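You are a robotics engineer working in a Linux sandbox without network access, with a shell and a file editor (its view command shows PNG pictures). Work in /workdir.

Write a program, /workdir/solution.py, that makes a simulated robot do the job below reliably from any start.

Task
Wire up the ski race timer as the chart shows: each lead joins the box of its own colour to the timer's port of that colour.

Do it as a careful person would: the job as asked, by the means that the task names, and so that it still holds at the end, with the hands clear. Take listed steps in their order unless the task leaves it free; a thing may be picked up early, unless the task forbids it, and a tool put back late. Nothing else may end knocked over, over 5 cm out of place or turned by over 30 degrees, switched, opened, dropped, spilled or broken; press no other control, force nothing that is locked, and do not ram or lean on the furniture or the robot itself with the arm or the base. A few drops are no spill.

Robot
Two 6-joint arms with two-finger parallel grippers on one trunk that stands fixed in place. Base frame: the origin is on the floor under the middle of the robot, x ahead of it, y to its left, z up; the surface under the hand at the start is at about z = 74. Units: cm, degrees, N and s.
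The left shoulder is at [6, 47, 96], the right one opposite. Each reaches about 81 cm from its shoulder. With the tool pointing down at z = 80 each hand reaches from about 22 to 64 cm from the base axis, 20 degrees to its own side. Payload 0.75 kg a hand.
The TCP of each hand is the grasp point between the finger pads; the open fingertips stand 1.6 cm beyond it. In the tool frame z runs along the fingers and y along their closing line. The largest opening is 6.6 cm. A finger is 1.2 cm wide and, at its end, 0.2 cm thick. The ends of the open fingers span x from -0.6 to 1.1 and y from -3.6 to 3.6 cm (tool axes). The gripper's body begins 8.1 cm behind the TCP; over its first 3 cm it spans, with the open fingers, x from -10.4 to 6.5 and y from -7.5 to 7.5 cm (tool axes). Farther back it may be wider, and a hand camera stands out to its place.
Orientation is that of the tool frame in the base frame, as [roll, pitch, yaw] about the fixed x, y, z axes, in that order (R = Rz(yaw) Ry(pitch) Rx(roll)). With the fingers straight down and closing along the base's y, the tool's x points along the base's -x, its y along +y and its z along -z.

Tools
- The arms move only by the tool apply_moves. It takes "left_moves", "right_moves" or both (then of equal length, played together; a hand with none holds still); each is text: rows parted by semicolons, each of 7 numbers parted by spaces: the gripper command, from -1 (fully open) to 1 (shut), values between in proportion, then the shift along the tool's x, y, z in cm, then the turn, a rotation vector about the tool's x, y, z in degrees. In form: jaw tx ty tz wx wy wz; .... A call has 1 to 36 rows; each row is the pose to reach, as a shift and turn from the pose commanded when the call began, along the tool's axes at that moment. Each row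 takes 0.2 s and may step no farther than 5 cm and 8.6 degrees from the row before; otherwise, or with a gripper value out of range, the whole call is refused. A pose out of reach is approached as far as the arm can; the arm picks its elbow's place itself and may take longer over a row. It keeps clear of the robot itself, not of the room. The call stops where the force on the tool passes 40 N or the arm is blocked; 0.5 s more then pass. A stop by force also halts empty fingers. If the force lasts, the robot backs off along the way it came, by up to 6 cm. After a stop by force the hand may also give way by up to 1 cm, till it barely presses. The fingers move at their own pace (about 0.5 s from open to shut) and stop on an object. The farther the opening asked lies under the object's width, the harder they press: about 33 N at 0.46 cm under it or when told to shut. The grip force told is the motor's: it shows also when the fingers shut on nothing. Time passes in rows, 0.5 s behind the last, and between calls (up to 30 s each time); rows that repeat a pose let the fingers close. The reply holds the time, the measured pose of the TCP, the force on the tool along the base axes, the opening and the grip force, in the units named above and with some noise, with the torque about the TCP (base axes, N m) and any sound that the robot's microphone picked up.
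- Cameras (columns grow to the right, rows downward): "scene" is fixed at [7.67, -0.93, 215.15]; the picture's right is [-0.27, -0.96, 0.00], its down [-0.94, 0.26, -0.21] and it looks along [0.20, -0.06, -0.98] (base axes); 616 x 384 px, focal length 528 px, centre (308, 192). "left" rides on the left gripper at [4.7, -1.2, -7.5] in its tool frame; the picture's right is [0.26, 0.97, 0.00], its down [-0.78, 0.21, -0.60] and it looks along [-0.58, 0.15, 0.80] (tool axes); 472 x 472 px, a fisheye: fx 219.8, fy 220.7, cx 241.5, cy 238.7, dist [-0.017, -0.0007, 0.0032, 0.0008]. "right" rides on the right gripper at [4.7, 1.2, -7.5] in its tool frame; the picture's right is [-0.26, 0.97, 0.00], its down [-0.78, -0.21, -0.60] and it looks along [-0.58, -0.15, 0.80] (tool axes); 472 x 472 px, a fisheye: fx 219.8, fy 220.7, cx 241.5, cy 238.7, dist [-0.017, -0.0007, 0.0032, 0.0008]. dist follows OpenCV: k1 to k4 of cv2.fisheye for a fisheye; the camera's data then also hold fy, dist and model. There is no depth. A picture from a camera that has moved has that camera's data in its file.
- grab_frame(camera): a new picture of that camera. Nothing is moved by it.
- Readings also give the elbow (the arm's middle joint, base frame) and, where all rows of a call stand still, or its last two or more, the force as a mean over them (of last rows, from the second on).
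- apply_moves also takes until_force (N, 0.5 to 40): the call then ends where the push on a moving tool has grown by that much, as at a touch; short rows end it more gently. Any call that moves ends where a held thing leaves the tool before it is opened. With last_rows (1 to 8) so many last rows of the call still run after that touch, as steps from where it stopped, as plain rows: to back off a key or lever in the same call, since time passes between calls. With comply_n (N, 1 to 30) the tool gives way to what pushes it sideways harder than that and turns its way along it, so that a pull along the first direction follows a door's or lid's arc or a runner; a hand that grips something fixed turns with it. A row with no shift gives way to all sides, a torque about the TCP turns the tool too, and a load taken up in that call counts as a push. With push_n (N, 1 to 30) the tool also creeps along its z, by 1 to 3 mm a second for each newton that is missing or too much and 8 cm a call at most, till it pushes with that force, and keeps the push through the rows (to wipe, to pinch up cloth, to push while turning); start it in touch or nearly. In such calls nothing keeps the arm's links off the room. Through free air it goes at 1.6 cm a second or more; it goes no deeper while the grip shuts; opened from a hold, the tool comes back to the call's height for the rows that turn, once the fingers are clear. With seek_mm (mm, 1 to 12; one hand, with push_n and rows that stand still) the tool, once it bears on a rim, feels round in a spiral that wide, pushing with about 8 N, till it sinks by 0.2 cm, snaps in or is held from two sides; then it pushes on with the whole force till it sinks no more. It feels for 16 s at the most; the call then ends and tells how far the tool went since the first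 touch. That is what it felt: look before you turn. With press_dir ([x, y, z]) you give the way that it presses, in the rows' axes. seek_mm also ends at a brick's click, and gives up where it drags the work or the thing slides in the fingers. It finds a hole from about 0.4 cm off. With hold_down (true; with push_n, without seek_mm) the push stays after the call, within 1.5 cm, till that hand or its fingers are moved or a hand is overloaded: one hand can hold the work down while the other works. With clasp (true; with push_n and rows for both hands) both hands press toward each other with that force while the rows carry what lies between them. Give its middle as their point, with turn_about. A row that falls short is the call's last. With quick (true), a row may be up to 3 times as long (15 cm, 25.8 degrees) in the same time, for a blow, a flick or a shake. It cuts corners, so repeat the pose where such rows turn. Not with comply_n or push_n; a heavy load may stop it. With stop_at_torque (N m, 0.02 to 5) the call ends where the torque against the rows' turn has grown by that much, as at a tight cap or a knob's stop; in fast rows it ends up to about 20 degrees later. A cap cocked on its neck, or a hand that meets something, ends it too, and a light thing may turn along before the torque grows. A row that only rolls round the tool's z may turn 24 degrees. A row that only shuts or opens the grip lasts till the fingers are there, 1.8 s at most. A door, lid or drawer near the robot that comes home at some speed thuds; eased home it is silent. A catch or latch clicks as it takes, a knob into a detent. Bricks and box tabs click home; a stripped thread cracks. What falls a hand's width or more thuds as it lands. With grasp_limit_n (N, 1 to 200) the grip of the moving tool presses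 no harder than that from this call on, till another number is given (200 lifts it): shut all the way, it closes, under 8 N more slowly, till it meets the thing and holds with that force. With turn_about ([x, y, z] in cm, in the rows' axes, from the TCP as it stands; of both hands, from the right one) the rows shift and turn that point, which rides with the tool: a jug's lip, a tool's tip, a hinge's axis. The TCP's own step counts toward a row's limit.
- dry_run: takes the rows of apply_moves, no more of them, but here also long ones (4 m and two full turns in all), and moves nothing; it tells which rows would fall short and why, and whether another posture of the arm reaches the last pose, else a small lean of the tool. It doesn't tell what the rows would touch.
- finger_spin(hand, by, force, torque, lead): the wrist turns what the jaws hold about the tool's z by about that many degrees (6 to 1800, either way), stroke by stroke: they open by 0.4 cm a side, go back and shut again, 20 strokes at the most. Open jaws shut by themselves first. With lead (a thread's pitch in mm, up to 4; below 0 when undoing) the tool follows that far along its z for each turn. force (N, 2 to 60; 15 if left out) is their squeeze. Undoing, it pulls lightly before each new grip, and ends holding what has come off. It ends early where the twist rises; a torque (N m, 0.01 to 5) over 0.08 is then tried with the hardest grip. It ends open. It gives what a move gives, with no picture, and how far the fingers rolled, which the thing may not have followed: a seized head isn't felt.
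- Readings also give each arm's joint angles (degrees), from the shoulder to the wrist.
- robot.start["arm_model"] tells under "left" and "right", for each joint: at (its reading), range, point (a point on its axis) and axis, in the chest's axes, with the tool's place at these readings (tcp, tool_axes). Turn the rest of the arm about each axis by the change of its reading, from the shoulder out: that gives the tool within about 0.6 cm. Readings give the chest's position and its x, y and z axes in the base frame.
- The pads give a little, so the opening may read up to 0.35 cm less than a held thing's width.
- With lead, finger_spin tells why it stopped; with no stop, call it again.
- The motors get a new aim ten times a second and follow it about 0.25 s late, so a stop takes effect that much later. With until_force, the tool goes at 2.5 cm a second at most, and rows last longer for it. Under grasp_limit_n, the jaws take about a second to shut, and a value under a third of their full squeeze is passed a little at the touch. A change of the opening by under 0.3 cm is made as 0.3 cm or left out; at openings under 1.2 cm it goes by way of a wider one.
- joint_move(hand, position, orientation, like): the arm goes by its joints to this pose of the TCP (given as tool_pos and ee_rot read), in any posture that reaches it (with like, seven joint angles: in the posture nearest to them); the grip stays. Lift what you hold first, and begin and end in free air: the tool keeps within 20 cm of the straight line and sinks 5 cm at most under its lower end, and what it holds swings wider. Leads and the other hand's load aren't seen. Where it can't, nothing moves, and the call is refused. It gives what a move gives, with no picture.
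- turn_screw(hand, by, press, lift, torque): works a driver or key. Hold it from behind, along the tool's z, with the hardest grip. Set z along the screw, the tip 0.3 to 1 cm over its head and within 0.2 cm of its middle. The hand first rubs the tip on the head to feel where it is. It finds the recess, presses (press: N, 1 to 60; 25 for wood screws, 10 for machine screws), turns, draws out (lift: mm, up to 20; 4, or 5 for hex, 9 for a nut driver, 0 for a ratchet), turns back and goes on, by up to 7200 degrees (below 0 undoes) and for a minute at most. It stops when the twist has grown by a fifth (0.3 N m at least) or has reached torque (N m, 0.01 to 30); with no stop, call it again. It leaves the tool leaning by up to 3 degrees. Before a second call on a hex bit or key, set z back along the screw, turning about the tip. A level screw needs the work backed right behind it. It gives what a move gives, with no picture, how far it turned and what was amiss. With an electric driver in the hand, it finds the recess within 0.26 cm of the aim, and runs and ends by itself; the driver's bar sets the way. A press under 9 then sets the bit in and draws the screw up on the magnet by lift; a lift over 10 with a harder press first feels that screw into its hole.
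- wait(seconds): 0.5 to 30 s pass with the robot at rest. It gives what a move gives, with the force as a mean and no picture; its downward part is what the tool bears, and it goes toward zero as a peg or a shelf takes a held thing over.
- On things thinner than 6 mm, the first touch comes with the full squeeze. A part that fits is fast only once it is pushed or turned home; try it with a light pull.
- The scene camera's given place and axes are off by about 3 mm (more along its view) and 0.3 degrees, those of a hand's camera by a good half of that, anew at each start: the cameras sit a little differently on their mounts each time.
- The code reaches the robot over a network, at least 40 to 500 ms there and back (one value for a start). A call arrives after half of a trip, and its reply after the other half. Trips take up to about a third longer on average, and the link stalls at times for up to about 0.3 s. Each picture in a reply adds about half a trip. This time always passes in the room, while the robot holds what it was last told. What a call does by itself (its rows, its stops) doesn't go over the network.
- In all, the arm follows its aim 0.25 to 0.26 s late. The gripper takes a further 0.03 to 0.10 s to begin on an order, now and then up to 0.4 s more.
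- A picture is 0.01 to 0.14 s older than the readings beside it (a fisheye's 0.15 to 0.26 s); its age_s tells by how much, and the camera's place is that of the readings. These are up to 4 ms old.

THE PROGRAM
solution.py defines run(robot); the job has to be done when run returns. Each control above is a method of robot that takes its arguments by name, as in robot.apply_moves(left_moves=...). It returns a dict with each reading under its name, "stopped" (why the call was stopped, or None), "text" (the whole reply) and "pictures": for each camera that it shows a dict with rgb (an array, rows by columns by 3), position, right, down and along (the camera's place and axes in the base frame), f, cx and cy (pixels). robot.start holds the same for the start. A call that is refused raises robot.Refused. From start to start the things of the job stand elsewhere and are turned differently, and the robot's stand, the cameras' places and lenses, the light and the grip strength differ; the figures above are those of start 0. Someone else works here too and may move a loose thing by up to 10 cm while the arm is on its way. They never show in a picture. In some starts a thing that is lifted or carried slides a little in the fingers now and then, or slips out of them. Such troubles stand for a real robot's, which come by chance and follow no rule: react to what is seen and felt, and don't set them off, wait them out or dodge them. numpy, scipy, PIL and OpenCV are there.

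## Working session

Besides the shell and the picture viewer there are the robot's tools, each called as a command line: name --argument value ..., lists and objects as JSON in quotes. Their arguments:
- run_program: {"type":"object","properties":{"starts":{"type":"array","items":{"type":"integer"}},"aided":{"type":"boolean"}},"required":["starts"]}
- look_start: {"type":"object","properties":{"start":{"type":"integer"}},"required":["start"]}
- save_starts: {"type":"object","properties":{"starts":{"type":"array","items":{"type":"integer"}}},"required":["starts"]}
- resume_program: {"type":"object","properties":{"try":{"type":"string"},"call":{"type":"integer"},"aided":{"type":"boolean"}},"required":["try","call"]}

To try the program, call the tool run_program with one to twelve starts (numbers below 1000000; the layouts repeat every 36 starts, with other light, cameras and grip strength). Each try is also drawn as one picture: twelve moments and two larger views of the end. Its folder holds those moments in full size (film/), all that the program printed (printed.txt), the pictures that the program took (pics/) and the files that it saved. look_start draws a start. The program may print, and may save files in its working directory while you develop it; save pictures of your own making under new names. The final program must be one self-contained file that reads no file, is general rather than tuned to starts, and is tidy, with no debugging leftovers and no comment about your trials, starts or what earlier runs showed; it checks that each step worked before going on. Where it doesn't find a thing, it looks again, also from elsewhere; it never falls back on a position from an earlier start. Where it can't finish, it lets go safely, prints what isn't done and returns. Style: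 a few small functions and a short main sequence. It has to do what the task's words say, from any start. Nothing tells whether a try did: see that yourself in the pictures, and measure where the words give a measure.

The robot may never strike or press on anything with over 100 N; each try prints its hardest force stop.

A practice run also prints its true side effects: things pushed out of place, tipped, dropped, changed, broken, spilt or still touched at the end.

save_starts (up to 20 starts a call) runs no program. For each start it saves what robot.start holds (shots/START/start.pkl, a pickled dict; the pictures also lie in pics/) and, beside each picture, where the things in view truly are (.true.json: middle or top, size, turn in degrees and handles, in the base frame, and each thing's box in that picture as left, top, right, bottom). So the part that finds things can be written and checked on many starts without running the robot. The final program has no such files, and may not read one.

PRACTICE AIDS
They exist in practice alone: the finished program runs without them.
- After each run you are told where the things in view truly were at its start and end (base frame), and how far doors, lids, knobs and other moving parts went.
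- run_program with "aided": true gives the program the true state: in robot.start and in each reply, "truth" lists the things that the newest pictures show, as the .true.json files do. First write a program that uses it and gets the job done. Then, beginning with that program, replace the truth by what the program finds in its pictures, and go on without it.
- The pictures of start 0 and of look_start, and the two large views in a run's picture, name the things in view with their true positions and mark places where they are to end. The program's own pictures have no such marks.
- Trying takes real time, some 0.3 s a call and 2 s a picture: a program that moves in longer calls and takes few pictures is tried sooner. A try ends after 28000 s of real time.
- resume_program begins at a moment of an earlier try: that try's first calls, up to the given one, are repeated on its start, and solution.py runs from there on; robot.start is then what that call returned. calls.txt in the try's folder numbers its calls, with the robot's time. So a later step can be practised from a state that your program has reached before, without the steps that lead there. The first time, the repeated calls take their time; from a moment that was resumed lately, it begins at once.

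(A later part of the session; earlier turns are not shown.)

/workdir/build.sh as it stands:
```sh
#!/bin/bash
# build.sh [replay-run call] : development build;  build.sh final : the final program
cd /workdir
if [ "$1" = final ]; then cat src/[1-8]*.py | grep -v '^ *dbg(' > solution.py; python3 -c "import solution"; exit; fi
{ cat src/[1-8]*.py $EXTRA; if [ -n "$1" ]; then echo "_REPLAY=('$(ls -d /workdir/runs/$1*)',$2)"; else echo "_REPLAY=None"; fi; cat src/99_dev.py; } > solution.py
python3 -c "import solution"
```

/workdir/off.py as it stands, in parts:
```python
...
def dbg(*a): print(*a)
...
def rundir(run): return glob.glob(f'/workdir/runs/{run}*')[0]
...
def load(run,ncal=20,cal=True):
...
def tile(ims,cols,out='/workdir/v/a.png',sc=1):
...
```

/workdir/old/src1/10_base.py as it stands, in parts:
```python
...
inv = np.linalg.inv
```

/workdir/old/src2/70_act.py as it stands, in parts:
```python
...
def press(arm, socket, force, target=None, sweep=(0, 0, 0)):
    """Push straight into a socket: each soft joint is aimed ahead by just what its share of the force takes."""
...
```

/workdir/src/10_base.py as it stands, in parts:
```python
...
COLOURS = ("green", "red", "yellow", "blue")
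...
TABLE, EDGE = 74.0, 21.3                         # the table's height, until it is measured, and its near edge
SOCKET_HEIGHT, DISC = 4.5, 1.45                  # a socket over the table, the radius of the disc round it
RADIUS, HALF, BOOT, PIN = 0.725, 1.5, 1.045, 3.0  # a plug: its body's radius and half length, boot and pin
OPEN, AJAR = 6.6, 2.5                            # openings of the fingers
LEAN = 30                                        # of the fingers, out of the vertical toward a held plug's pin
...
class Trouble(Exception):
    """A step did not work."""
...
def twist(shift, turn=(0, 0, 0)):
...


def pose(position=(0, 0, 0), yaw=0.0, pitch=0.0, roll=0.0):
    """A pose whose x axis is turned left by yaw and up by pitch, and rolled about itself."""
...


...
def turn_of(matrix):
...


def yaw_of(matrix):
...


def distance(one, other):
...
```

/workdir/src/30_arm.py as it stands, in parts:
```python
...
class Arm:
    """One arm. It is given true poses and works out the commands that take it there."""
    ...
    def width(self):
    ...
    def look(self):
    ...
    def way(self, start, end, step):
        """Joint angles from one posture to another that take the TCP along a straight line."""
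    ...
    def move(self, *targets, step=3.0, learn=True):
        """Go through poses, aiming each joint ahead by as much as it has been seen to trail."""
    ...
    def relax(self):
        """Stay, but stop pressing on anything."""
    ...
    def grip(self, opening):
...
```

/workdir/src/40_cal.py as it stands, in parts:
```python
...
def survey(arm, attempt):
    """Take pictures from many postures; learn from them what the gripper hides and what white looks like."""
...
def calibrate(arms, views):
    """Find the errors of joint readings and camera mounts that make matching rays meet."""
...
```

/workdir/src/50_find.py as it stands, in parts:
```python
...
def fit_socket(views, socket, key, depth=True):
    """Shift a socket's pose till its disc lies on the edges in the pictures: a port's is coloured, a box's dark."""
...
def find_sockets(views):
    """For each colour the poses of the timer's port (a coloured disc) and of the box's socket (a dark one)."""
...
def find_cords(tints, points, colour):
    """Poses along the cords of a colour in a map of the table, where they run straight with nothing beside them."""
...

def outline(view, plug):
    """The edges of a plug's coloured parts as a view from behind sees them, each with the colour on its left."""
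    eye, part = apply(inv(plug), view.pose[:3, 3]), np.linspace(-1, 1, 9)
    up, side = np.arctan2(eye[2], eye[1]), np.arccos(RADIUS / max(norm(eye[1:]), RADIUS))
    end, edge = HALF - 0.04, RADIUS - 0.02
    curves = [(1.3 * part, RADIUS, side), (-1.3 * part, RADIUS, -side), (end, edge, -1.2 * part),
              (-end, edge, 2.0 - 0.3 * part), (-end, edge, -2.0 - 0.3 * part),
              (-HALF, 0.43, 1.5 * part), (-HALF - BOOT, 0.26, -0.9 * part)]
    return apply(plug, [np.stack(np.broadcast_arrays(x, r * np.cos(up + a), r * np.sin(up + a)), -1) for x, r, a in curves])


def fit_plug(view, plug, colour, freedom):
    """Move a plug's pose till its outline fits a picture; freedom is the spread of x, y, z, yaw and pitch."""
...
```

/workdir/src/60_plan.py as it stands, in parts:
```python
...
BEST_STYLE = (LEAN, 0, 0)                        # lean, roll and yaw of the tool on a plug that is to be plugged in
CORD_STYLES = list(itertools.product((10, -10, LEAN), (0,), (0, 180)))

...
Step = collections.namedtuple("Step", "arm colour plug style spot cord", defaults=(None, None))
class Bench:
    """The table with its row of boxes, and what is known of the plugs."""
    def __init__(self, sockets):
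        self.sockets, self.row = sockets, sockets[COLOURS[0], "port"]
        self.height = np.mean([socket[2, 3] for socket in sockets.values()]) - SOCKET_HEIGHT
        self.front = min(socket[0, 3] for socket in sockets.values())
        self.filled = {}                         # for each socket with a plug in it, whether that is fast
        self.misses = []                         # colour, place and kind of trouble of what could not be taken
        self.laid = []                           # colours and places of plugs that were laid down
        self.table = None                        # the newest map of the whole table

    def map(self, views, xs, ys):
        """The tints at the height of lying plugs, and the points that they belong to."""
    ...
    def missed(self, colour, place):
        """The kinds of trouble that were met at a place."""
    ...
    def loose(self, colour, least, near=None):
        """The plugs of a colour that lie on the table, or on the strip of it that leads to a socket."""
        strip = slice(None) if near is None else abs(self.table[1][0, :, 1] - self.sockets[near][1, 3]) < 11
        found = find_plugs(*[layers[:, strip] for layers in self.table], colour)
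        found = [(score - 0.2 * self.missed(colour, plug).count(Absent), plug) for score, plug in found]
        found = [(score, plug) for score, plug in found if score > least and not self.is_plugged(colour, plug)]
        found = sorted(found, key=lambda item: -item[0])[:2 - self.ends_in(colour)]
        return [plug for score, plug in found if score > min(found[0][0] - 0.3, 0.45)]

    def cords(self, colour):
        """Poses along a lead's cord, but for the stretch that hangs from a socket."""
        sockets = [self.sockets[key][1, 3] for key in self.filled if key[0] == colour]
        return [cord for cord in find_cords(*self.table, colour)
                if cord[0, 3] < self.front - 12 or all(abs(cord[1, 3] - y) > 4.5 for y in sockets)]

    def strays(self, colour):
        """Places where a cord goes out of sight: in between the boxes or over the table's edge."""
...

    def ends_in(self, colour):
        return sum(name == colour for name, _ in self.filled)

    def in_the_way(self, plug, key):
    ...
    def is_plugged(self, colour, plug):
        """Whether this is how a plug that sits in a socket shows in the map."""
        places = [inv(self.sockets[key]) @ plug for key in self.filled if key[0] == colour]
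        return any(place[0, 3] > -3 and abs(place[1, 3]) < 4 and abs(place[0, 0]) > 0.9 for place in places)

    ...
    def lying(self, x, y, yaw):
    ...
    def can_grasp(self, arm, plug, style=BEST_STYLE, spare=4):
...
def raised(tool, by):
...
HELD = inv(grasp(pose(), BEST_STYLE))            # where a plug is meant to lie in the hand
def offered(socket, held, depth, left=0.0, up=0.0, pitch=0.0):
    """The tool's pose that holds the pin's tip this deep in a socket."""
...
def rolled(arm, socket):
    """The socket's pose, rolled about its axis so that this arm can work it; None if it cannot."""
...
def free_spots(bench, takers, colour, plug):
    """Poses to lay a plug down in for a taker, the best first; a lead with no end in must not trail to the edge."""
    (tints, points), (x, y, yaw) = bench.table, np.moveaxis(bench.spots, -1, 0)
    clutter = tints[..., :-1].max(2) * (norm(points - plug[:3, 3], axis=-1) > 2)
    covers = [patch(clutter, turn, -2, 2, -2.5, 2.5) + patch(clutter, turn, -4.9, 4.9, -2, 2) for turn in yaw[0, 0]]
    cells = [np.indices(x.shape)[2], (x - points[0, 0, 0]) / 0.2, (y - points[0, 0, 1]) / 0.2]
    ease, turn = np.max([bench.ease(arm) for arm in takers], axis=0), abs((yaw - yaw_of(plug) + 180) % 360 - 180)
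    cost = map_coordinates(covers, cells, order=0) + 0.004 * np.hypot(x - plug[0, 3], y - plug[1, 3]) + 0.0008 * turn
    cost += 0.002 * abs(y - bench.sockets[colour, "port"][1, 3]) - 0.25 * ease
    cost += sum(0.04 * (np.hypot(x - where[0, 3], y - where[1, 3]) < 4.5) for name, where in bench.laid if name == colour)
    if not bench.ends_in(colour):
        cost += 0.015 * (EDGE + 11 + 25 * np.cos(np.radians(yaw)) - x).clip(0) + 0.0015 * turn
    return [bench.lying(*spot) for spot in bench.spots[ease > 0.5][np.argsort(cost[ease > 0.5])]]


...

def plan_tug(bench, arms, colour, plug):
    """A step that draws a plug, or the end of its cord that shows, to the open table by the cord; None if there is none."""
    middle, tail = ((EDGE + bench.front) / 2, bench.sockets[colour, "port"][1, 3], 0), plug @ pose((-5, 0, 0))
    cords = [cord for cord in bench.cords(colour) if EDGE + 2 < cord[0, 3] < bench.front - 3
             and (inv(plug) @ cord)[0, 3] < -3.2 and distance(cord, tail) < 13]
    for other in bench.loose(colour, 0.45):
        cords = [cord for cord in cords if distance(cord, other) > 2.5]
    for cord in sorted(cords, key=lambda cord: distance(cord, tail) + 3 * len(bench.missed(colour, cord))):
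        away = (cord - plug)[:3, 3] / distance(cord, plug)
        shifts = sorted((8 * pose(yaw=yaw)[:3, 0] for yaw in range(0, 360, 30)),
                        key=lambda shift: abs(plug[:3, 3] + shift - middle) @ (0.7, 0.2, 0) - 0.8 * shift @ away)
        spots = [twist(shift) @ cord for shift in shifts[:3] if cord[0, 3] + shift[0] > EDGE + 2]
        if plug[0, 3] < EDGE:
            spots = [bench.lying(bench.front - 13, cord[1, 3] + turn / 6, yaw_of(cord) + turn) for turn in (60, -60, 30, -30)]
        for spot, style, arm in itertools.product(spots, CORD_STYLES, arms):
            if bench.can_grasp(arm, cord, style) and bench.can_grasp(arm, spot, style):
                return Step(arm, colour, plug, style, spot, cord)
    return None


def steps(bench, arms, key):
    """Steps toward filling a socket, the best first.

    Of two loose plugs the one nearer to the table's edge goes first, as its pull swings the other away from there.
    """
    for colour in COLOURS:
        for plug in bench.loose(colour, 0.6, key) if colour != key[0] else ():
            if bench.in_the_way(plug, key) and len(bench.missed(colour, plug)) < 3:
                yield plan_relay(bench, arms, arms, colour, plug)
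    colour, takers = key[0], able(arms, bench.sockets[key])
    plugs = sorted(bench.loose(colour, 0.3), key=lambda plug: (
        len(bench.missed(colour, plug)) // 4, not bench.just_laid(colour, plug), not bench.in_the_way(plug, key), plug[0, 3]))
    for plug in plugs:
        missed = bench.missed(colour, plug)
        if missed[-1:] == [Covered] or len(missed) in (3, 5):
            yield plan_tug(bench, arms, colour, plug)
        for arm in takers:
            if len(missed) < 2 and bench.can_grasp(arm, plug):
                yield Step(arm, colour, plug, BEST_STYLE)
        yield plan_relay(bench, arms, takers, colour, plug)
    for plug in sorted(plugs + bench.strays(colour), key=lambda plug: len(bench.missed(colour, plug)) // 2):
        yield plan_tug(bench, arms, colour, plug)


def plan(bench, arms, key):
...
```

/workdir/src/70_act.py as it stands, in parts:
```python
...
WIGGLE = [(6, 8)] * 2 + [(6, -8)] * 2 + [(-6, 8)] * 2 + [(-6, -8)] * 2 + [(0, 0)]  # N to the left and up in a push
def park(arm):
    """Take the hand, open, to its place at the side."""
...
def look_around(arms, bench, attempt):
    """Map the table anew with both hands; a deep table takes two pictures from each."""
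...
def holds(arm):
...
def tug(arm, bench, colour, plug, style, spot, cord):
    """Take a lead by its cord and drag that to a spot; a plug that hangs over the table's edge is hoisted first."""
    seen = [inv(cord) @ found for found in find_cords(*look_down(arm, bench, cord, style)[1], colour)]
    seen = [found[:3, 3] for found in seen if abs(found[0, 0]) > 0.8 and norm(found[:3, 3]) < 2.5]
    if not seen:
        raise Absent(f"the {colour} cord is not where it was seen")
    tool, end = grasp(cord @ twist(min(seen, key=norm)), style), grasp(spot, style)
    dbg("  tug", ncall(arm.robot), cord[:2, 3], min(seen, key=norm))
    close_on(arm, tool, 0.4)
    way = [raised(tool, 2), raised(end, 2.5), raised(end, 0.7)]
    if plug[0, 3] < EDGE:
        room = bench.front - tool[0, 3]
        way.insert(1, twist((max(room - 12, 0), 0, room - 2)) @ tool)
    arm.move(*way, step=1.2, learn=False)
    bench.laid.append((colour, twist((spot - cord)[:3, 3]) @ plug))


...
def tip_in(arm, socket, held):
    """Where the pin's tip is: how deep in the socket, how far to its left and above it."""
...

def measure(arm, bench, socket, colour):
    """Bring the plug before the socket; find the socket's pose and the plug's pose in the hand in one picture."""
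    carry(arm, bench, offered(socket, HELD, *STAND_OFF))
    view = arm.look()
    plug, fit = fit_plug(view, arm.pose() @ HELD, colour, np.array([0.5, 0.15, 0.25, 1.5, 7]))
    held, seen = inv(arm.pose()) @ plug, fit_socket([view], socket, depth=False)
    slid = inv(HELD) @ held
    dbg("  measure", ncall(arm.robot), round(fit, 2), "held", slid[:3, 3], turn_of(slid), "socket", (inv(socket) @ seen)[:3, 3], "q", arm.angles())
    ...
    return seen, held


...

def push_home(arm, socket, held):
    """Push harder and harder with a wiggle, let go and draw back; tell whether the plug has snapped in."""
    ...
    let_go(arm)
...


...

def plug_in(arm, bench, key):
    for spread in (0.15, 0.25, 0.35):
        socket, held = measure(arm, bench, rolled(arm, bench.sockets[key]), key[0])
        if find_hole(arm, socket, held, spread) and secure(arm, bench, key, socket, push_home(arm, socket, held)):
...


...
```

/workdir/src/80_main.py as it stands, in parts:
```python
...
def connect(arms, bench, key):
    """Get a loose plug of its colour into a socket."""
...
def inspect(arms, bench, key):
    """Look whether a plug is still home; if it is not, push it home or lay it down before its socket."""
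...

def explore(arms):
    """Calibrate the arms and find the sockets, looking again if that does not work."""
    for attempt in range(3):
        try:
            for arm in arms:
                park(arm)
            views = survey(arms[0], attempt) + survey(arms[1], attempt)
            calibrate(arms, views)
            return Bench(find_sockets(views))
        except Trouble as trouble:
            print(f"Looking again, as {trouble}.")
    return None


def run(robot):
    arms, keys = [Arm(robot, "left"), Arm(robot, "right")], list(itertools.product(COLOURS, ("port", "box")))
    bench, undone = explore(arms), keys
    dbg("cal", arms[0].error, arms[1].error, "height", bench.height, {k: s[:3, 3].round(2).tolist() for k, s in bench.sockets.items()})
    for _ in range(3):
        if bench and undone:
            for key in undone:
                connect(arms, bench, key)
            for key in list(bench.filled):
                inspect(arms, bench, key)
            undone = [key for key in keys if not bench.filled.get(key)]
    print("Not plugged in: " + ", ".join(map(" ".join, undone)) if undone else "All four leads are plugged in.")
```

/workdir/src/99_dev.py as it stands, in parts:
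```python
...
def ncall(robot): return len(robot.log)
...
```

View /workdir/v/a.png

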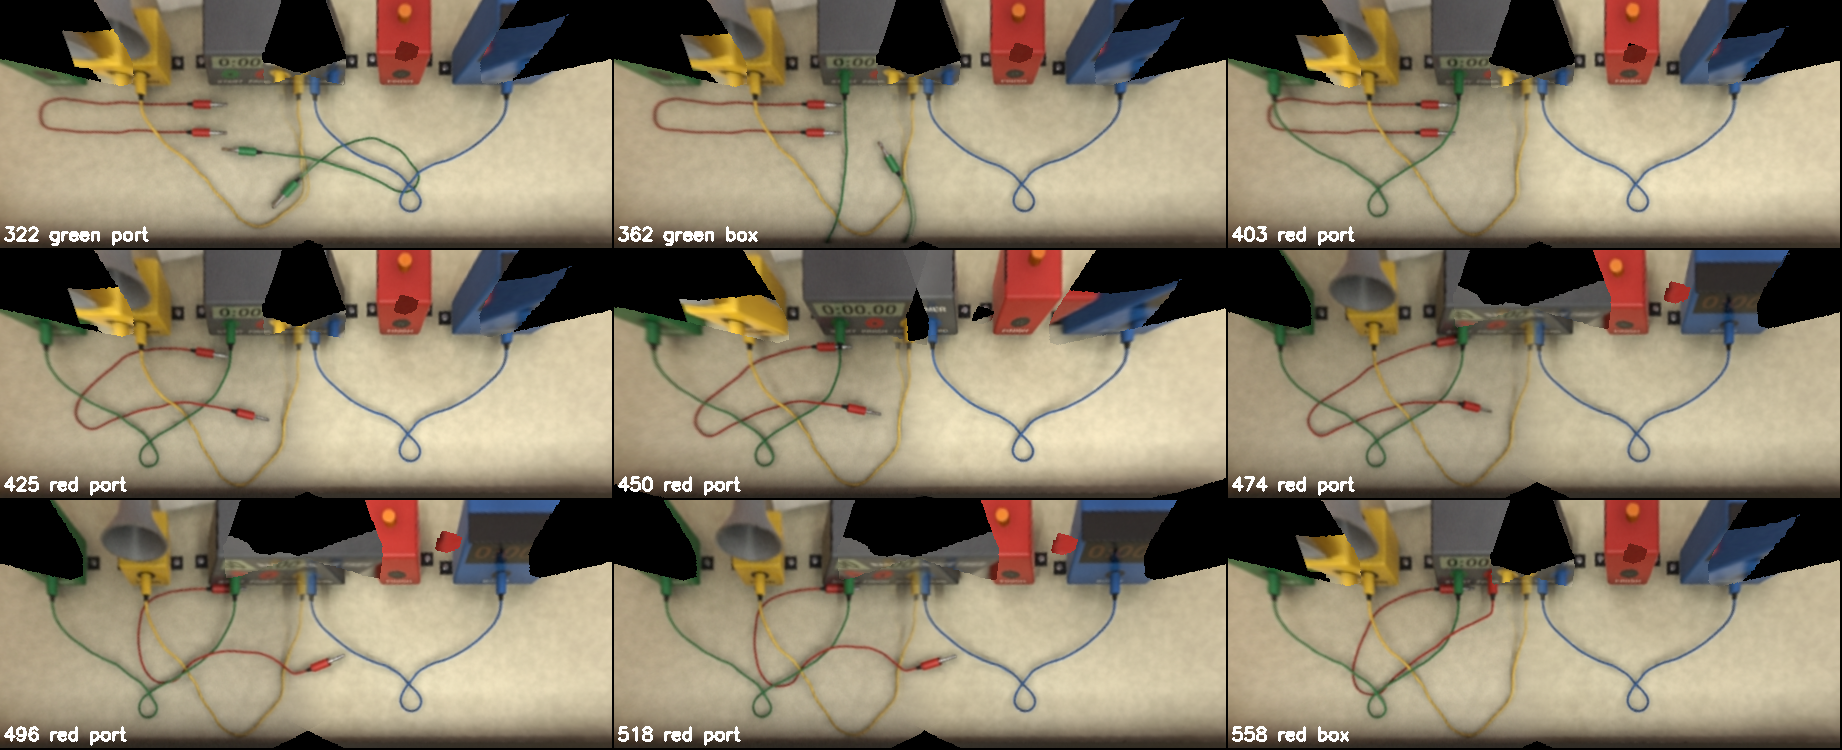

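```bash
cd /workdir && python3 - <<'EOF'
p='src/10_base.py';s=open(p).read()
s=s.replace('''OPEN, AJAR = 6.6, 2.5 ''','''CORD = 54                                        # a lead's length
OPEN, AJAR = 6.6, 2.5 ''')
open(p,'w').write(s)

p='src/50_find.py';s=open(p).read()
s=s.replace('''def outline(view, plug):''','''def cord_lengths(tints, points, colour, plug):
    """For each cell of a map, how far it is from a plug along the cord of that colour; 25 cm at the most."""
    cord = cv2.dilate((tints[..., COLOURS.index(colour)] > 0.1).astype(np.uint8), np.ones((7, 7)))
    reached, lengths = (norm(points - plug[:3, 3], axis=-1) < 3).astype(np.uint8), 3
    for _ in range(110):
        reached, lengths = reached | cv2.dilate(reached, None) & cord, lengths + 0.2 * (1 - reached)
    return lengths


def outline(view, plug):''')
open(p,'w').write(s)

p='src/60_plan.py';s=open(p).read()
s=s.replace('''        self.filled = {}                         # for each socket with a plug in it, whether that is fast
''','''        self.filled = {}                         # for each socket with a plug in it, whether that is home
        self.pulled = []                         # sockets from which a plug had to be pulled out again
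''')
s=s.replace('''        sockets = [self.sockets[key][1, 3] for key in self.filled if key[0] == colour]
        return [cord for cord in find_cords(*self.table, colour)
                if cord[0, 3] < self.front - 12 or all(abs(cord[1, 3] - y) > 4.5 for y in sockets)]
''','''        return [cord for cord in find_cords(*self.table, colour) if cord[0, 3] < self.front - 12
                or all(abs(cord[1, 3] - socket[1, 3]) > 4.5 for socket in self.anchors(colour))]
''')
s=s.replace('''    def ends_in(self, colour):
        return sum(name == colour for name, _ in self.filled)
''','''    def anchors(self, colour):
        """The sockets that hold an end of a lead."""
        return [self.sockets[key] for key in self.filled if key[0] == colour]

    def lead_order(self):
        """The colours by how near to the table's edge their leads lie."""
        tints, points = self.table
        weights = (tints[..., :-1] > 0.2) + 1e-9
        return [COLOURS[k] for k in np.argsort((weights * points[..., :1]).sum((0, 1)) / weights.sum((0, 1)))]
''')
s=s.replace("[:2 - self.ends_in(colour)]","[:2 - len(self.anchors(colour))]")
s=s.replace("places = [inv(self.sockets[key]) @ plug for key in self.filled if key[0] == colour]","places = [inv(socket) @ plug for socket in self.anchors(colour)]")
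s=s.replace("if not bench.ends_in(colour):","if not bench.anchors(colour):")
old=s[s.index('def plan_tug'):s.index('def steps')]
new='''def tug_spots(bench, colour, plug, cord, length):
    """Poses to drag a cord to, held this far from its plug, so that the plug comes to the open table."""
    port = bench.sockets[colour, "port"][1, 3]
    if plug[0, 3] < EDGE:
        return [bench.lying(bench.front - 13, port + turn / 15, yaw_of(cord) + turn) for turn in (75, -75, 45, -45)]
    middle, away = ((EDGE + bench.front) / 2, port, 0), (cord - plug)[:3, 3] / distance(cord, plug)
    shifts = sorted(((6 + length / 3) * pose(yaw=yaw)[:3, 0] for yaw in range(0, 360, 30)),
                    key=lambda shift: abs(plug[:3, 3] + shift - middle) @ (0.7, 0.2, 0) - 0.8 * shift @ away)
    spots = [twist(shift) @ cord for shift in shifts[:4] if cord[0, 3] + shift[0] > EDGE + 3]
    return [spot for spot in spots if all(distance(spot, socket) < CORD - length - 3 for socket in bench.anchors(colour))]


def plan_tug(bench, arms, colour, plug):
    """A step that draws a plug, or the end of its cord that shows, to the open table; None if there is none."""
    lengths, points = cord_lengths(*bench.table, colour, plug), bench.table[1]
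    plugs = [plug] + bench.loose(colour, 0.45)
    cords = [(cord, lengths.flat[norm(points - cord[:3, 3], axis=-1).argmin()]) for cord in bench.cords(colour)
             if EDGE + 2 < cord[0, 3] < bench.front - 3 and all(distance(cord, other) > 3.5 for other in plugs)]
    for cord, length in sorted(cords, key=lambda item: item[1] + 3 * len(bench.missed(colour, item[0]))):
        spots = tug_spots(bench, colour, plug, cord, length) if length < 24 else []
        for spot, style, arm in itertools.product(spots, CORD_STYLES, arms):
            if bench.can_grasp(arm, cord, style) and bench.can_grasp(arm, spot, style):
                return Step(arm, colour, plug, style, spot, cord)
    return None


'''
s=s.replace(old,new)
open(p,'w').write(s)

p='src/70_act.py';s=open(p).read()
s=s.replace('''        room = bench.front - tool[0, 3]
        way.insert(1, twist((max(room - 12, 0), 0, room - 2)) @ tool)
''','''        port = bench.sockets[colour, "port"]
        slack = max(distance(port, tool) ** 2 - distance(port, end) ** 2, 0) ** 0.5
        way.insert(1, twist((end - tool)[:3, 3]) @ raised(tool, min(SOCKET_HEIGHT + slack, 24)))
''')
s=s.replace('''def measure(arm, bench, socket, colour):
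    """Bring the plug before the socket; find the socket's pose and the plug's pose in the hand in one picture."""
''','''def measure(arm, bench, key):
    """Bring the plug before a socket; find the socket's pose and the plug's pose in the hand in one picture."""
    socket = rolled(arm, bench.sockets[key])
''')
s=s.replace("fit_plug(view, arm.pose() @ HELD, colour, np","fit_plug(view, arm.pose() @ HELD, key[0], np")
s=s.replace("fit_socket([view], socket, depth=False)\n    slid","fit_socket([view], socket, key, depth=False)\n    slid")
s=s.replace("measure(arm, bench, rolled(arm, bench.sockets[key]), key[0])","measure(arm, bench, key)")
old=s[s.index('def push_home'):s.index('def plug_in')]
new='''def work(arm, socket, held, way):
    """Push (way 1) or pull (-1) at a plug, harder and harder and with a wiggle, and yield its depth after each stroke."""
    force, depth = 8, tip_in(arm, socket, held)[0]
    while force <= 44 and holds(arm):
        arm.press(offered(socket, held, depth), socket, [(way * min(force, 30), *side) for side in WIGGLE])
        before, depth = depth, tip_in(arm, socket, held)[0]
        dbg("   push" if way > 0 else "   pull", ncall(arm.robot), force, tip_in(arm, socket, held), turn_of(inv(socket) @ arm.pose() @ held), arm.reply[arm.hand + "_contact_force"], arm.width(), arm.reply.get("heard"))
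        force += 4 if abs(depth - before) < 0.5 and force < 32 else 1 if abs(depth - before) > 0.15 else 4
        yield depth


def let_go(arm):
    arm.relax()
    arm.grip(AJAR)
    arm.move(arm.pose() @ twist((0, 0, -6)), step=2)
    arm.grip(OPEN)


def push_home(arm, socket, held):
    """Push a plug in, let go and draw back; tell whether it has snapped in."""
    snaps = arm.snaps
    for depth in work(arm, socket, held, 1):
        if arm.snaps > snaps or depth > PIN + 0.6:
            break
    let_go(arm)
    return arm.snaps > snaps


def pull_out(arm, socket, held):
    """Pull a plug out, or else let go of it; tell whether it has come out."""
    if any(depth < 1.2 and holds(arm) for depth in work(arm, socket, held, -1)):
        arm.move(offered(socket, held, -1), offered(socket, held, -3, 0, 1), step=1, learn=False)
        return True
    let_go(arm)
    return False


def seated(arm, key, socket):
    """The pose of the plug that sits in a socket below the hand, and the gap that is left before its shoulder."""
    view = arm.look()
    socket = fit_socket([view], socket, key, depth=False)
    plug, fit = fit_plug(view, socket @ pose((-HALF - 0.3, 0, 0)), key[0], np.array([1, 0.02, 0.02, 0.3, 0.3]))
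    gap = -HALF - (inv(socket) @ plug)[0, 3]
    dbg("  seated", ncall(arm.robot), round(fit, 2), round(PIN - gap, 2), (inv(socket) @ plug)[:3, 3], turn_of(inv(socket) @ plug))
    if fit < 0.2 or gap < -0.8:
        raise Trouble(f"there is no plug in the {key[0]} {key[1]}")
    return plug, gap


def grasp_again(arm, socket, plug, gap):
    """Take hold of a plug that sits in a socket, and return its pose in the hand."""
    tool, arm.opening = offered(socket, HELD, PIN - gap), AJAR
    for back in (3.5, 2.4, 1.2, 0):
        arm.move(tool @ twist((0, 0, -back)), step=1, learn=back > 2)
    arm.grip(0)
    return inv(arm.pose()) @ plug


def secure(arm, bench, key, socket, snapped):
    """Tell whether a socket keeps its plug. One that is not home is grasped anew and pushed, and at last pulled out."""
    for attempt in range(4):
        bench.filled.pop(key, None)
        plug, gap = seated(arm, key, socket)
        bench.filled[key] = gap < 0.22 if attempt else gap < 0.16 and snapped
        if bench.filled[key] or attempt == 3:
            break
        held = grasp_again(arm, socket, plug, gap)
        if attempt != 2 or bench.pulled.count(key) > 1:
            push_home(arm, socket, held)
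        elif pull_out(arm, socket, held):
            bench.pulled.append(key)
            del bench.filled[key]
            break
    return key in bench.filled


'''
s=s.replace(old,new)
open(p,'w').write(s)

p='src/80_main.py';s=open(p).read()
old=s[s.index('def explore'):]
new='''def explore(arms):
    """Calibrate the arms, find the sockets and map the table, looking again if that does not work."""
    for attempt in range(3):
        try:
            for arm in arms:
                park(arm)
            views = survey(arms[0], attempt) + survey(arms[1], attempt)
            calibrate(arms, views)
            bench = Bench(find_sockets(views))
            look_around(arms, bench, attempt)
            dbg("cal", arms[0].error, arms[1].error, "height", bench.height, bench.lead_order(), {k: s[:3, 3].round(2).tolist() for k, s in bench.sockets.items()})
            return bench
        except Trouble as trouble:
            print(f"Looking again, as {trouble}.")
    return None


def run(robot):
    arms = [Arm(robot, "left"), Arm(robot, "right")]
    bench = explore(arms)
    if bench is None:
        print("No lead is plugged in: the sockets were not found.")
        return
    keys = [(colour, kind) for kind in ("port", "box") for colour in bench.lead_order()]
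    for _ in range(3):
        for key in keys:
            connect(arms, bench, key)
        for key in list(bench.filled):
            inspect(arms, bench, key)
        undone = [" ".join(key) for key in keys if not bench.filled.get(key)]
        if not undone:
            break
    print("Not plugged in fully: " + ", ".join(undone) + "." if undone else "All four leads are plugged in.")
'''
s=s.replace(old,new)
open(p,'w').write(s)
EOF
grep -n "ends_in\|sharpness\|across(" src/*.py
cat > w11.py <<'EOF'
from off import *
import re
show=lambda s: None if s is None else (s.arm.hand, s.colour, s.plug[:2, 3].round(1).tolist(), s.style, None if s.spot is None else (s.spot[:2, 3].round(1).tolist(), round(yaw_of(s.spot))), None if s.cord is None else s.cord[:2,3])
run,n,key=sys.argv[1],int(sys.argv[2]),tuple(sys.argv[3].split('-'))
arms,views,lg=load(run)
f=rundir(run)+'/sock2.pkl'
if not os.path.exists(f): pickle.dump(find_sockets(views[:20]),open(f,'wb'))
bench=Bench(pickle.load(open(f,'rb')));NV=4 if bench.front>50.5 else 2
bench.table=bench.map(views[20:20+NV],(EDGE-3,bench.front+2),(-55,55));print(bench.lead_order())
bench.filled={k:True for k in bench.sockets if k[0][0]+k[1][0] in sys.argv[4].split(',')}
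bench.table=bench.map([v for v in views if v.n<=n][-NV:],(EDGE-3,bench.front+2),(-55,55))
t=time.time();print(show(plan(bench,arms,key)),time.time()-t)
for c in COLOURS: print(c,[show(plan_tug(bench,arms,c,p)) for p in bench.loose(c,.3)[:1]+bench.strays(c)])
EOF
python3 w11.py 030_start27 558 red-box yp,bp,yb,bb,gp,gb,rp; python3 w11.py 030_start27 564 red-box yp,bp,yb,bb,gp,gb,rp
```

```text
['blue', 'green', 'yellow', 'red']
['blue', 'green', 'yellow', 'red']Traceback (most recent call last):
  File "/workdir/w11.py", line 12, in <module>
    t=time.time();print(show(plan(bench,arms,key)),time.time()-t)
                             ~~~~^^^^^^^^^^^^^^^^
  File "<string>", line 767, in plan
off.Trouble: no red plug lies where it can be grasped
Traceback (most recent call last):
  File "/workdir/w11.py", line 12, in <module>
    t=time.time();print(show(plan(bench,arms,key)),time.time()-t)
                             ~~~~^^^^^^^^^^^^^^^^
  File "<string>", line 767, in plan
off.Trouble: no red plug lies where it can be grasped
```

```bash
cd /workdir && cat > w20.py <<'EOF'
exec(open('w11.py').read().split('t=time.time()')[0])
c=key[0]
pl=bench.loose(c,.3)+bench.strays(c);print([p[:2,3] for p in pl])
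L=cord_lengths(*bench.table,c,pl[0]);pts=bench.table[1]
for cord in find_cords(*bench.table,c):
    l=L.flat[norm(pts-cord[:3,3],axis=-1).argmin()]
    print(cord[:2,3],round(yaw_of(cord)),round(l,1),[int(bench.can_grasp(a,cord,s)) for a in arms for s in CORD_STYLES],len(tug_spots(bench,c,pl[0],cord,l)))
t=bench.table[0]
tile([(t[::-1,::-1,[1,0,3]]*400).clip(0,255),(255-L*10)[::-1,::-1].clip(0,255)],1,sc=2)
EOF
python3 w20.py 030_start27 558 red-box yp,bp,yb,bb,gp,gb,rp
```

```text
['blue', 'green', 'yellow', 'red']
[array([42.9, 14.8])]
[42.7 14.6] 90 3.0 [0, 0, 0, 0, 0, 0, 0, 0, 0, 0, 0, 0] 4
[42.7 19. ] 100 4.4 [0, 0, 0, 0, 0, 0, 0, 0, 0, 0, 0, 0] 4
[42.1 21.2] 110 6.6 [0, 0, 0, 0, 0, 0, 0, 0, 0, 0, 0, 0] 4
[41.5 22.6] 110 8.0 [0, 0, 0, 0, 0, 0, 0, 0, 0, 0, 0, 0] 4
[40.1 25.4] 120 10.8 [0, 0, 0, 0, 0, 0, 0, 0, 0, 0, 0, 0] 4
[40.9 24. ] 120 9.4 [0, 0, 0, 0, 0, 0, 0, 0, 0, 0, 0, 0] 4
[33.5 29.6] 160 16.0 [0, 0, 1, 0, 0, 0, 0, 0, 0, 0, 0, 0] 0
[31.9 30.2] 160 17.6 [1, 1, 1, 0, 0, 0, 0, 0, 0, 0, 0, 0] 0
[34.9 29. ] 150 14.6 [0, 0, 0, 0, 0, 0, 0, 0, 0, 0, 0, 0] 3
[42.7  6.8] 90 10.8 [0, 0, 0, 0, 0, 0, 0, 0, 0, 0, 0, 0] 4
[42.9 17. ] 80 3.0 [0, 0, 0, 0, 0, 0, 0, 0, 0, 0, 0, 0] 4
[38.1  8.4] 120 7.4 [0, 0, 0, 0, 0, 0, 0, 0, 0, 0, 0, 0] 4
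[39.3  7.2] 150 8.6 [0, 0, 0, 0, 0, 0, 0, 0, 0, 0, 0, 0] 4
[41.1  7. ] 0 9.2 [0, 0, 0, 0, 0, 0, 0, 0, 0, 0, 0, 0] 4
[42.9  8.8] 100 6.2 [0, 0, 0, 0, 0, 0, 0, 0, 0, 0, 0, 0] 4
[42.7 10.4] 90 4.6 [0, 0, 0, 0, 0, 0, 0, 0, 0, 0, 0, 0] 4
[37.3  9.8] 110 8.0 [0, 0, 0, 0, 0, 0, 0, 0, 0, 0, 0, 0] 4
[34.7 14.6] 130 10.6 [0, 0, 0, 0, 0, 0, 0, 0, 0, 0, 0, 0] 4
[34.1 25.8] 30 15.4 [0, 0, 0, 1, 1, 0, 0, 0, 0, 0, 0, 0] 3
```

View /workdir/v/a.png

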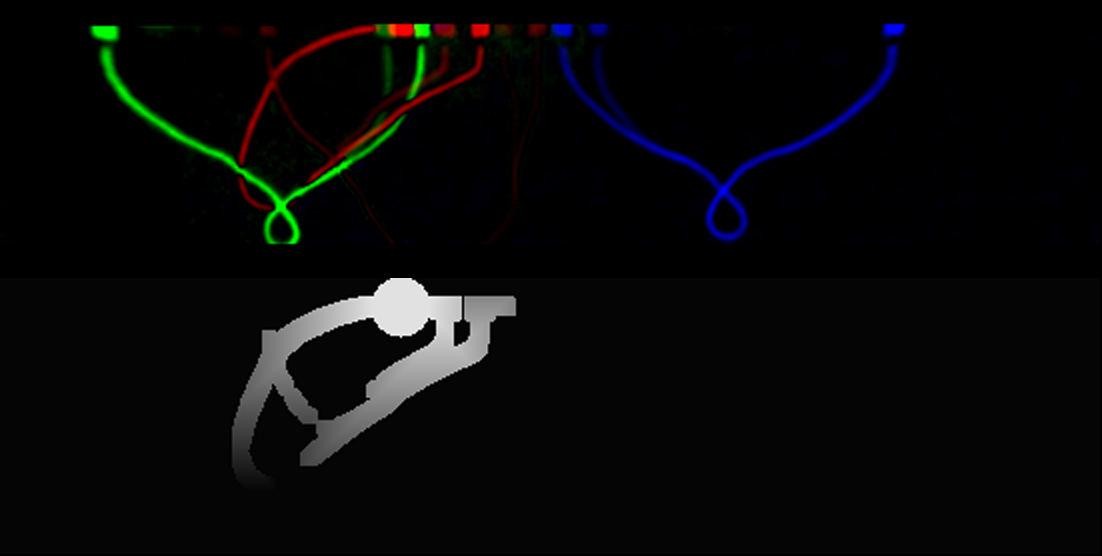

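```bash
cd /workdir && python3 - <<'EOF'
p='src/50_find.py';s=open(p).read()
s=s.replace('''    cord = cv2.dilate((tints[..., COLOURS.index(colour)] > 0.1).astype(np.uint8), np.ones((7, 7)))
''','''    tint = tints[..., COLOURS.index(colour)]
    cord = cv2.dilate(((tint > 0.1) & (tint == tints[..., :-1].max(2))).astype(np.uint8), np.ones((7, 7)))
''')
open(p,'w').write(s)
p='src/60_plan.py';s=open(p).read()
s=s.replace("CORD_STYLES = list(itertools.product((10, -10, LEAN), (0,), (0, 180)))","CORD_STYLES = [(lean, 0, yaw) for yaw in (0, 180, 25, -25, 155, -155) for lean in (10, -10, LEAN)]")
old=s[s.index('def tug_spots'):s.index('def steps')]
new='''def tug_spots(bench, colour, plug, cord, length):
    """Poses to drag a cord to, held at this length from its plug, so that the plug follows to the open table."""
    middle, leash = ((EDGE + bench.front) / 2, bench.sockets[colour, "port"][1, 3], 0), distance(cord, plug)
    if plug[0, 3] < EDGE:
        return [bench.lying(bench.front - 13, middle[1] + turn / 15, yaw_of(cord) + turn) for turn in (75, -75, 45, -45)]

    def cost(spot):
        return abs((spot + (plug - spot) * leash / distance(spot, plug))[:3, 3] - middle) @ (0.7, 0.2, 0)

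    spots = [twist(far * pose(yaw=yaw)[:3, 0]) @ cord for far in (7, 10, 13) for yaw in range(0, 360, 30)]
    return sorted((spot for spot in spots if spot[0, 3] > EDGE + 3 and distance(spot, plug) > leash + 4
                   and all(distance(spot, socket) < CORD - length for socket in bench.anchors(colour))), key=cost)


def plan_tug(bench, arms, colour, plug):
    """A step that draws a plug, or the end of its cord that shows, to the open table; None if there is none."""
    lengths, plugs = cord_lengths(*bench.table, colour, plug), [plug] + bench.loose(colour, 0.45)
    for socket in bench.anchors(colour):
        lengths[lengths > cord_lengths(*bench.table, colour, bench.lying(bench.front - 4, socket[1, 3], 0))] = CORD
    cords = [(cord, lengths.flat[norm(bench.table[1] - cord[:3, 3], axis=-1).argmin()]) for cord in bench.cords(colour)
             if EDGE + 2 < cord[0, 3] < bench.front - 3 and all(distance(cord, other) > 3.5 for other in plugs)]
    for cord, length in sorted(cords, key=lambda item: item[1] + 3 * len(bench.missed(colour, item[0]))):
        grasps = [(arm, style) for style in CORD_STYLES for arm in arms if length < 24 and bench.can_grasp(arm, cord, style)]
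        for spot, (arm, style) in itertools.product(tug_spots(bench, colour, plug, cord, length)[:8], grasps):
            if bench.can_grasp(arm, spot, style):
                return Step(arm, colour, plug, style, spot, cord)
    return None


'''
s=s.replace(old,new)
open(p,'w').write(s)
EOF
python3 w11.py 030_start27 558 red-box yp,bp,yb,bb,gp,gb,rp; python3 w11.py 030_start27 570 red-box yp,bp,yb,bb,gp,gb,rp;  python3 w11.py 030_start27 564 red-box yp,bp,yb,bb,gp,gb,rp
```

```text
['blue', 'green', 'yellow', 'red']
('left', 'red', [42.9, 14.8], (30, 0, 155), ([28.8, 32.5], 150), array([34.9, 29. ])) 16.262171268463135
green [('left', 'green', [20.3, 25.6], (10, 0, 25), ([30.8, 17.8], -165), array([26.5, 25. ])), ('left', 'green', [20.3, 28.0], (10, 0, 25), ([30.8, 17.8], -165), array([26.5, 25. ]))]
red [('left', 'red', [42.9, 14.8], (30, 0, 155), ([28.8, 32.5], 150), array([34.9, 29. ]))]
yellow [('left', 'yellow', [20.3, 3.8], (10, 0, 0), ([30.8, 7.4], -135), array([24.3,  3.8])), ('left', 'yellow', [20.3, 4.8], (10, 0, 0), ([30.8, 7.4], -135), array([24.3,  3.8])), ('left', 'yellow', [20.3, 16.6], (-10, 0, 0), ([30.8, 7.4], 105), array([24.5, 17.8]))]
blue [('right', 'blue', [20.3, -16.4], (10, 0, 0), ([30.8, -7.8], 85), array([ 24.9, -16.4])), ('right', 'blue', [20.3, -19.2], (-10, 0, 0), ([30.8, -7.8], -45), array([ 24.9, -19. ]))]
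['blue', 'green', 'yellow', 'red']
('left', 'red', [42.9, 14.6], (30, 0, -155), ([30.4, 31.9], 150), array([36.5, 28.4])) 15.840659618377686
green [('left', 'green', [20.3, 25.6], (10, 0, 25), ([30.8, 17.8], -165), array([26.3, 25.2])), ('left', 'green', [20.3, 28.0], (10, 0, 25), ([30.8, 17.8], -165), array([26.3, 25.2]))]
red [('left', 'red', [42.9, 14.6], (30, 0, -155), ([30.4, 31.9], 150), array([36.5, 28.4]))]
yellow [('left', 'yellow', [20.3, 16.6], (-10, 0, 0), ([30.8, 7.4], 105), array([24.7, 18. ])), ('left', 'yellow', [20.3, 4.2], (10, 0, 0), ([30.8, 7.4], -115), array([25.5,  3.4]))]
blue [('right', 'blue', [20.3, -16.6], (10, 0, 0), ([30.8, -7.8], 85), array([ 24.9, -16.4])), ('right', 'blue', [20.3, -19.2], (-10, 0, 0), ([30.8, -7.8], -45), array([ 24.9, -19. ]))]
['blue', 'green', 'yellow', 'red']
('left', 'red', [42.9, 14.6], (30, 0, 25), ([30.0, 39.3], 0), array([36.5, 28. ])) 15.103453874588013
green [('left', 'green', [20.3, 25.6], (10, 0, 25), ([30.8, 17.8], -155), array([26.1, 25.8])), ('left', 'green', [20.3, 28.0], (10, 0, 25), ([30.8, 17.8], -155), array([26.1, 25.8]))]
red [('left', 'red', [42.9, 14.6], (30, 0, 25), ([30.0, 39.3], 0), array([36.5, 28. ]))]
yellow [('left', 'yellow', [20.3, 4.4], (10, 0, 0), ([30.8, 7.4], -125), array([24.7,  3.6])), ('left', 'yellow', [20.3, 16.8], (-10, 0, 0), ([30.8, 7.4], 105), array([25.5, 18.4])), ('left', 'yellow', [20.3, 5.4], (10, 0, 0), ([30.8, 7.4], -125), array([24.7,  3.6])), ('left', 'yellow', [20.3, 15.8], (-10, 0, 0), ([30.8, 7.4], 105), array([25.5, 18.4]))]
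blue [('right', 'blue', [20.3, -16.2], (-10, 0, 0), ([30.8, -7.8], -75), array([ 23.9, -16.2])), ('right', 'blue', [20.3, -17.0], (-10, 0, 0), ([30.8, -7.8], -75), array([ 23.9, -16.2])), ('right', 'blue', [20.3, -19.0], (-10, 0, 0), ([30.8, -7.8], -75), array([ 23.9, -16.2]))]
```

```bash
cd /workdir && ./build.sh
```

```text
(no output)
```

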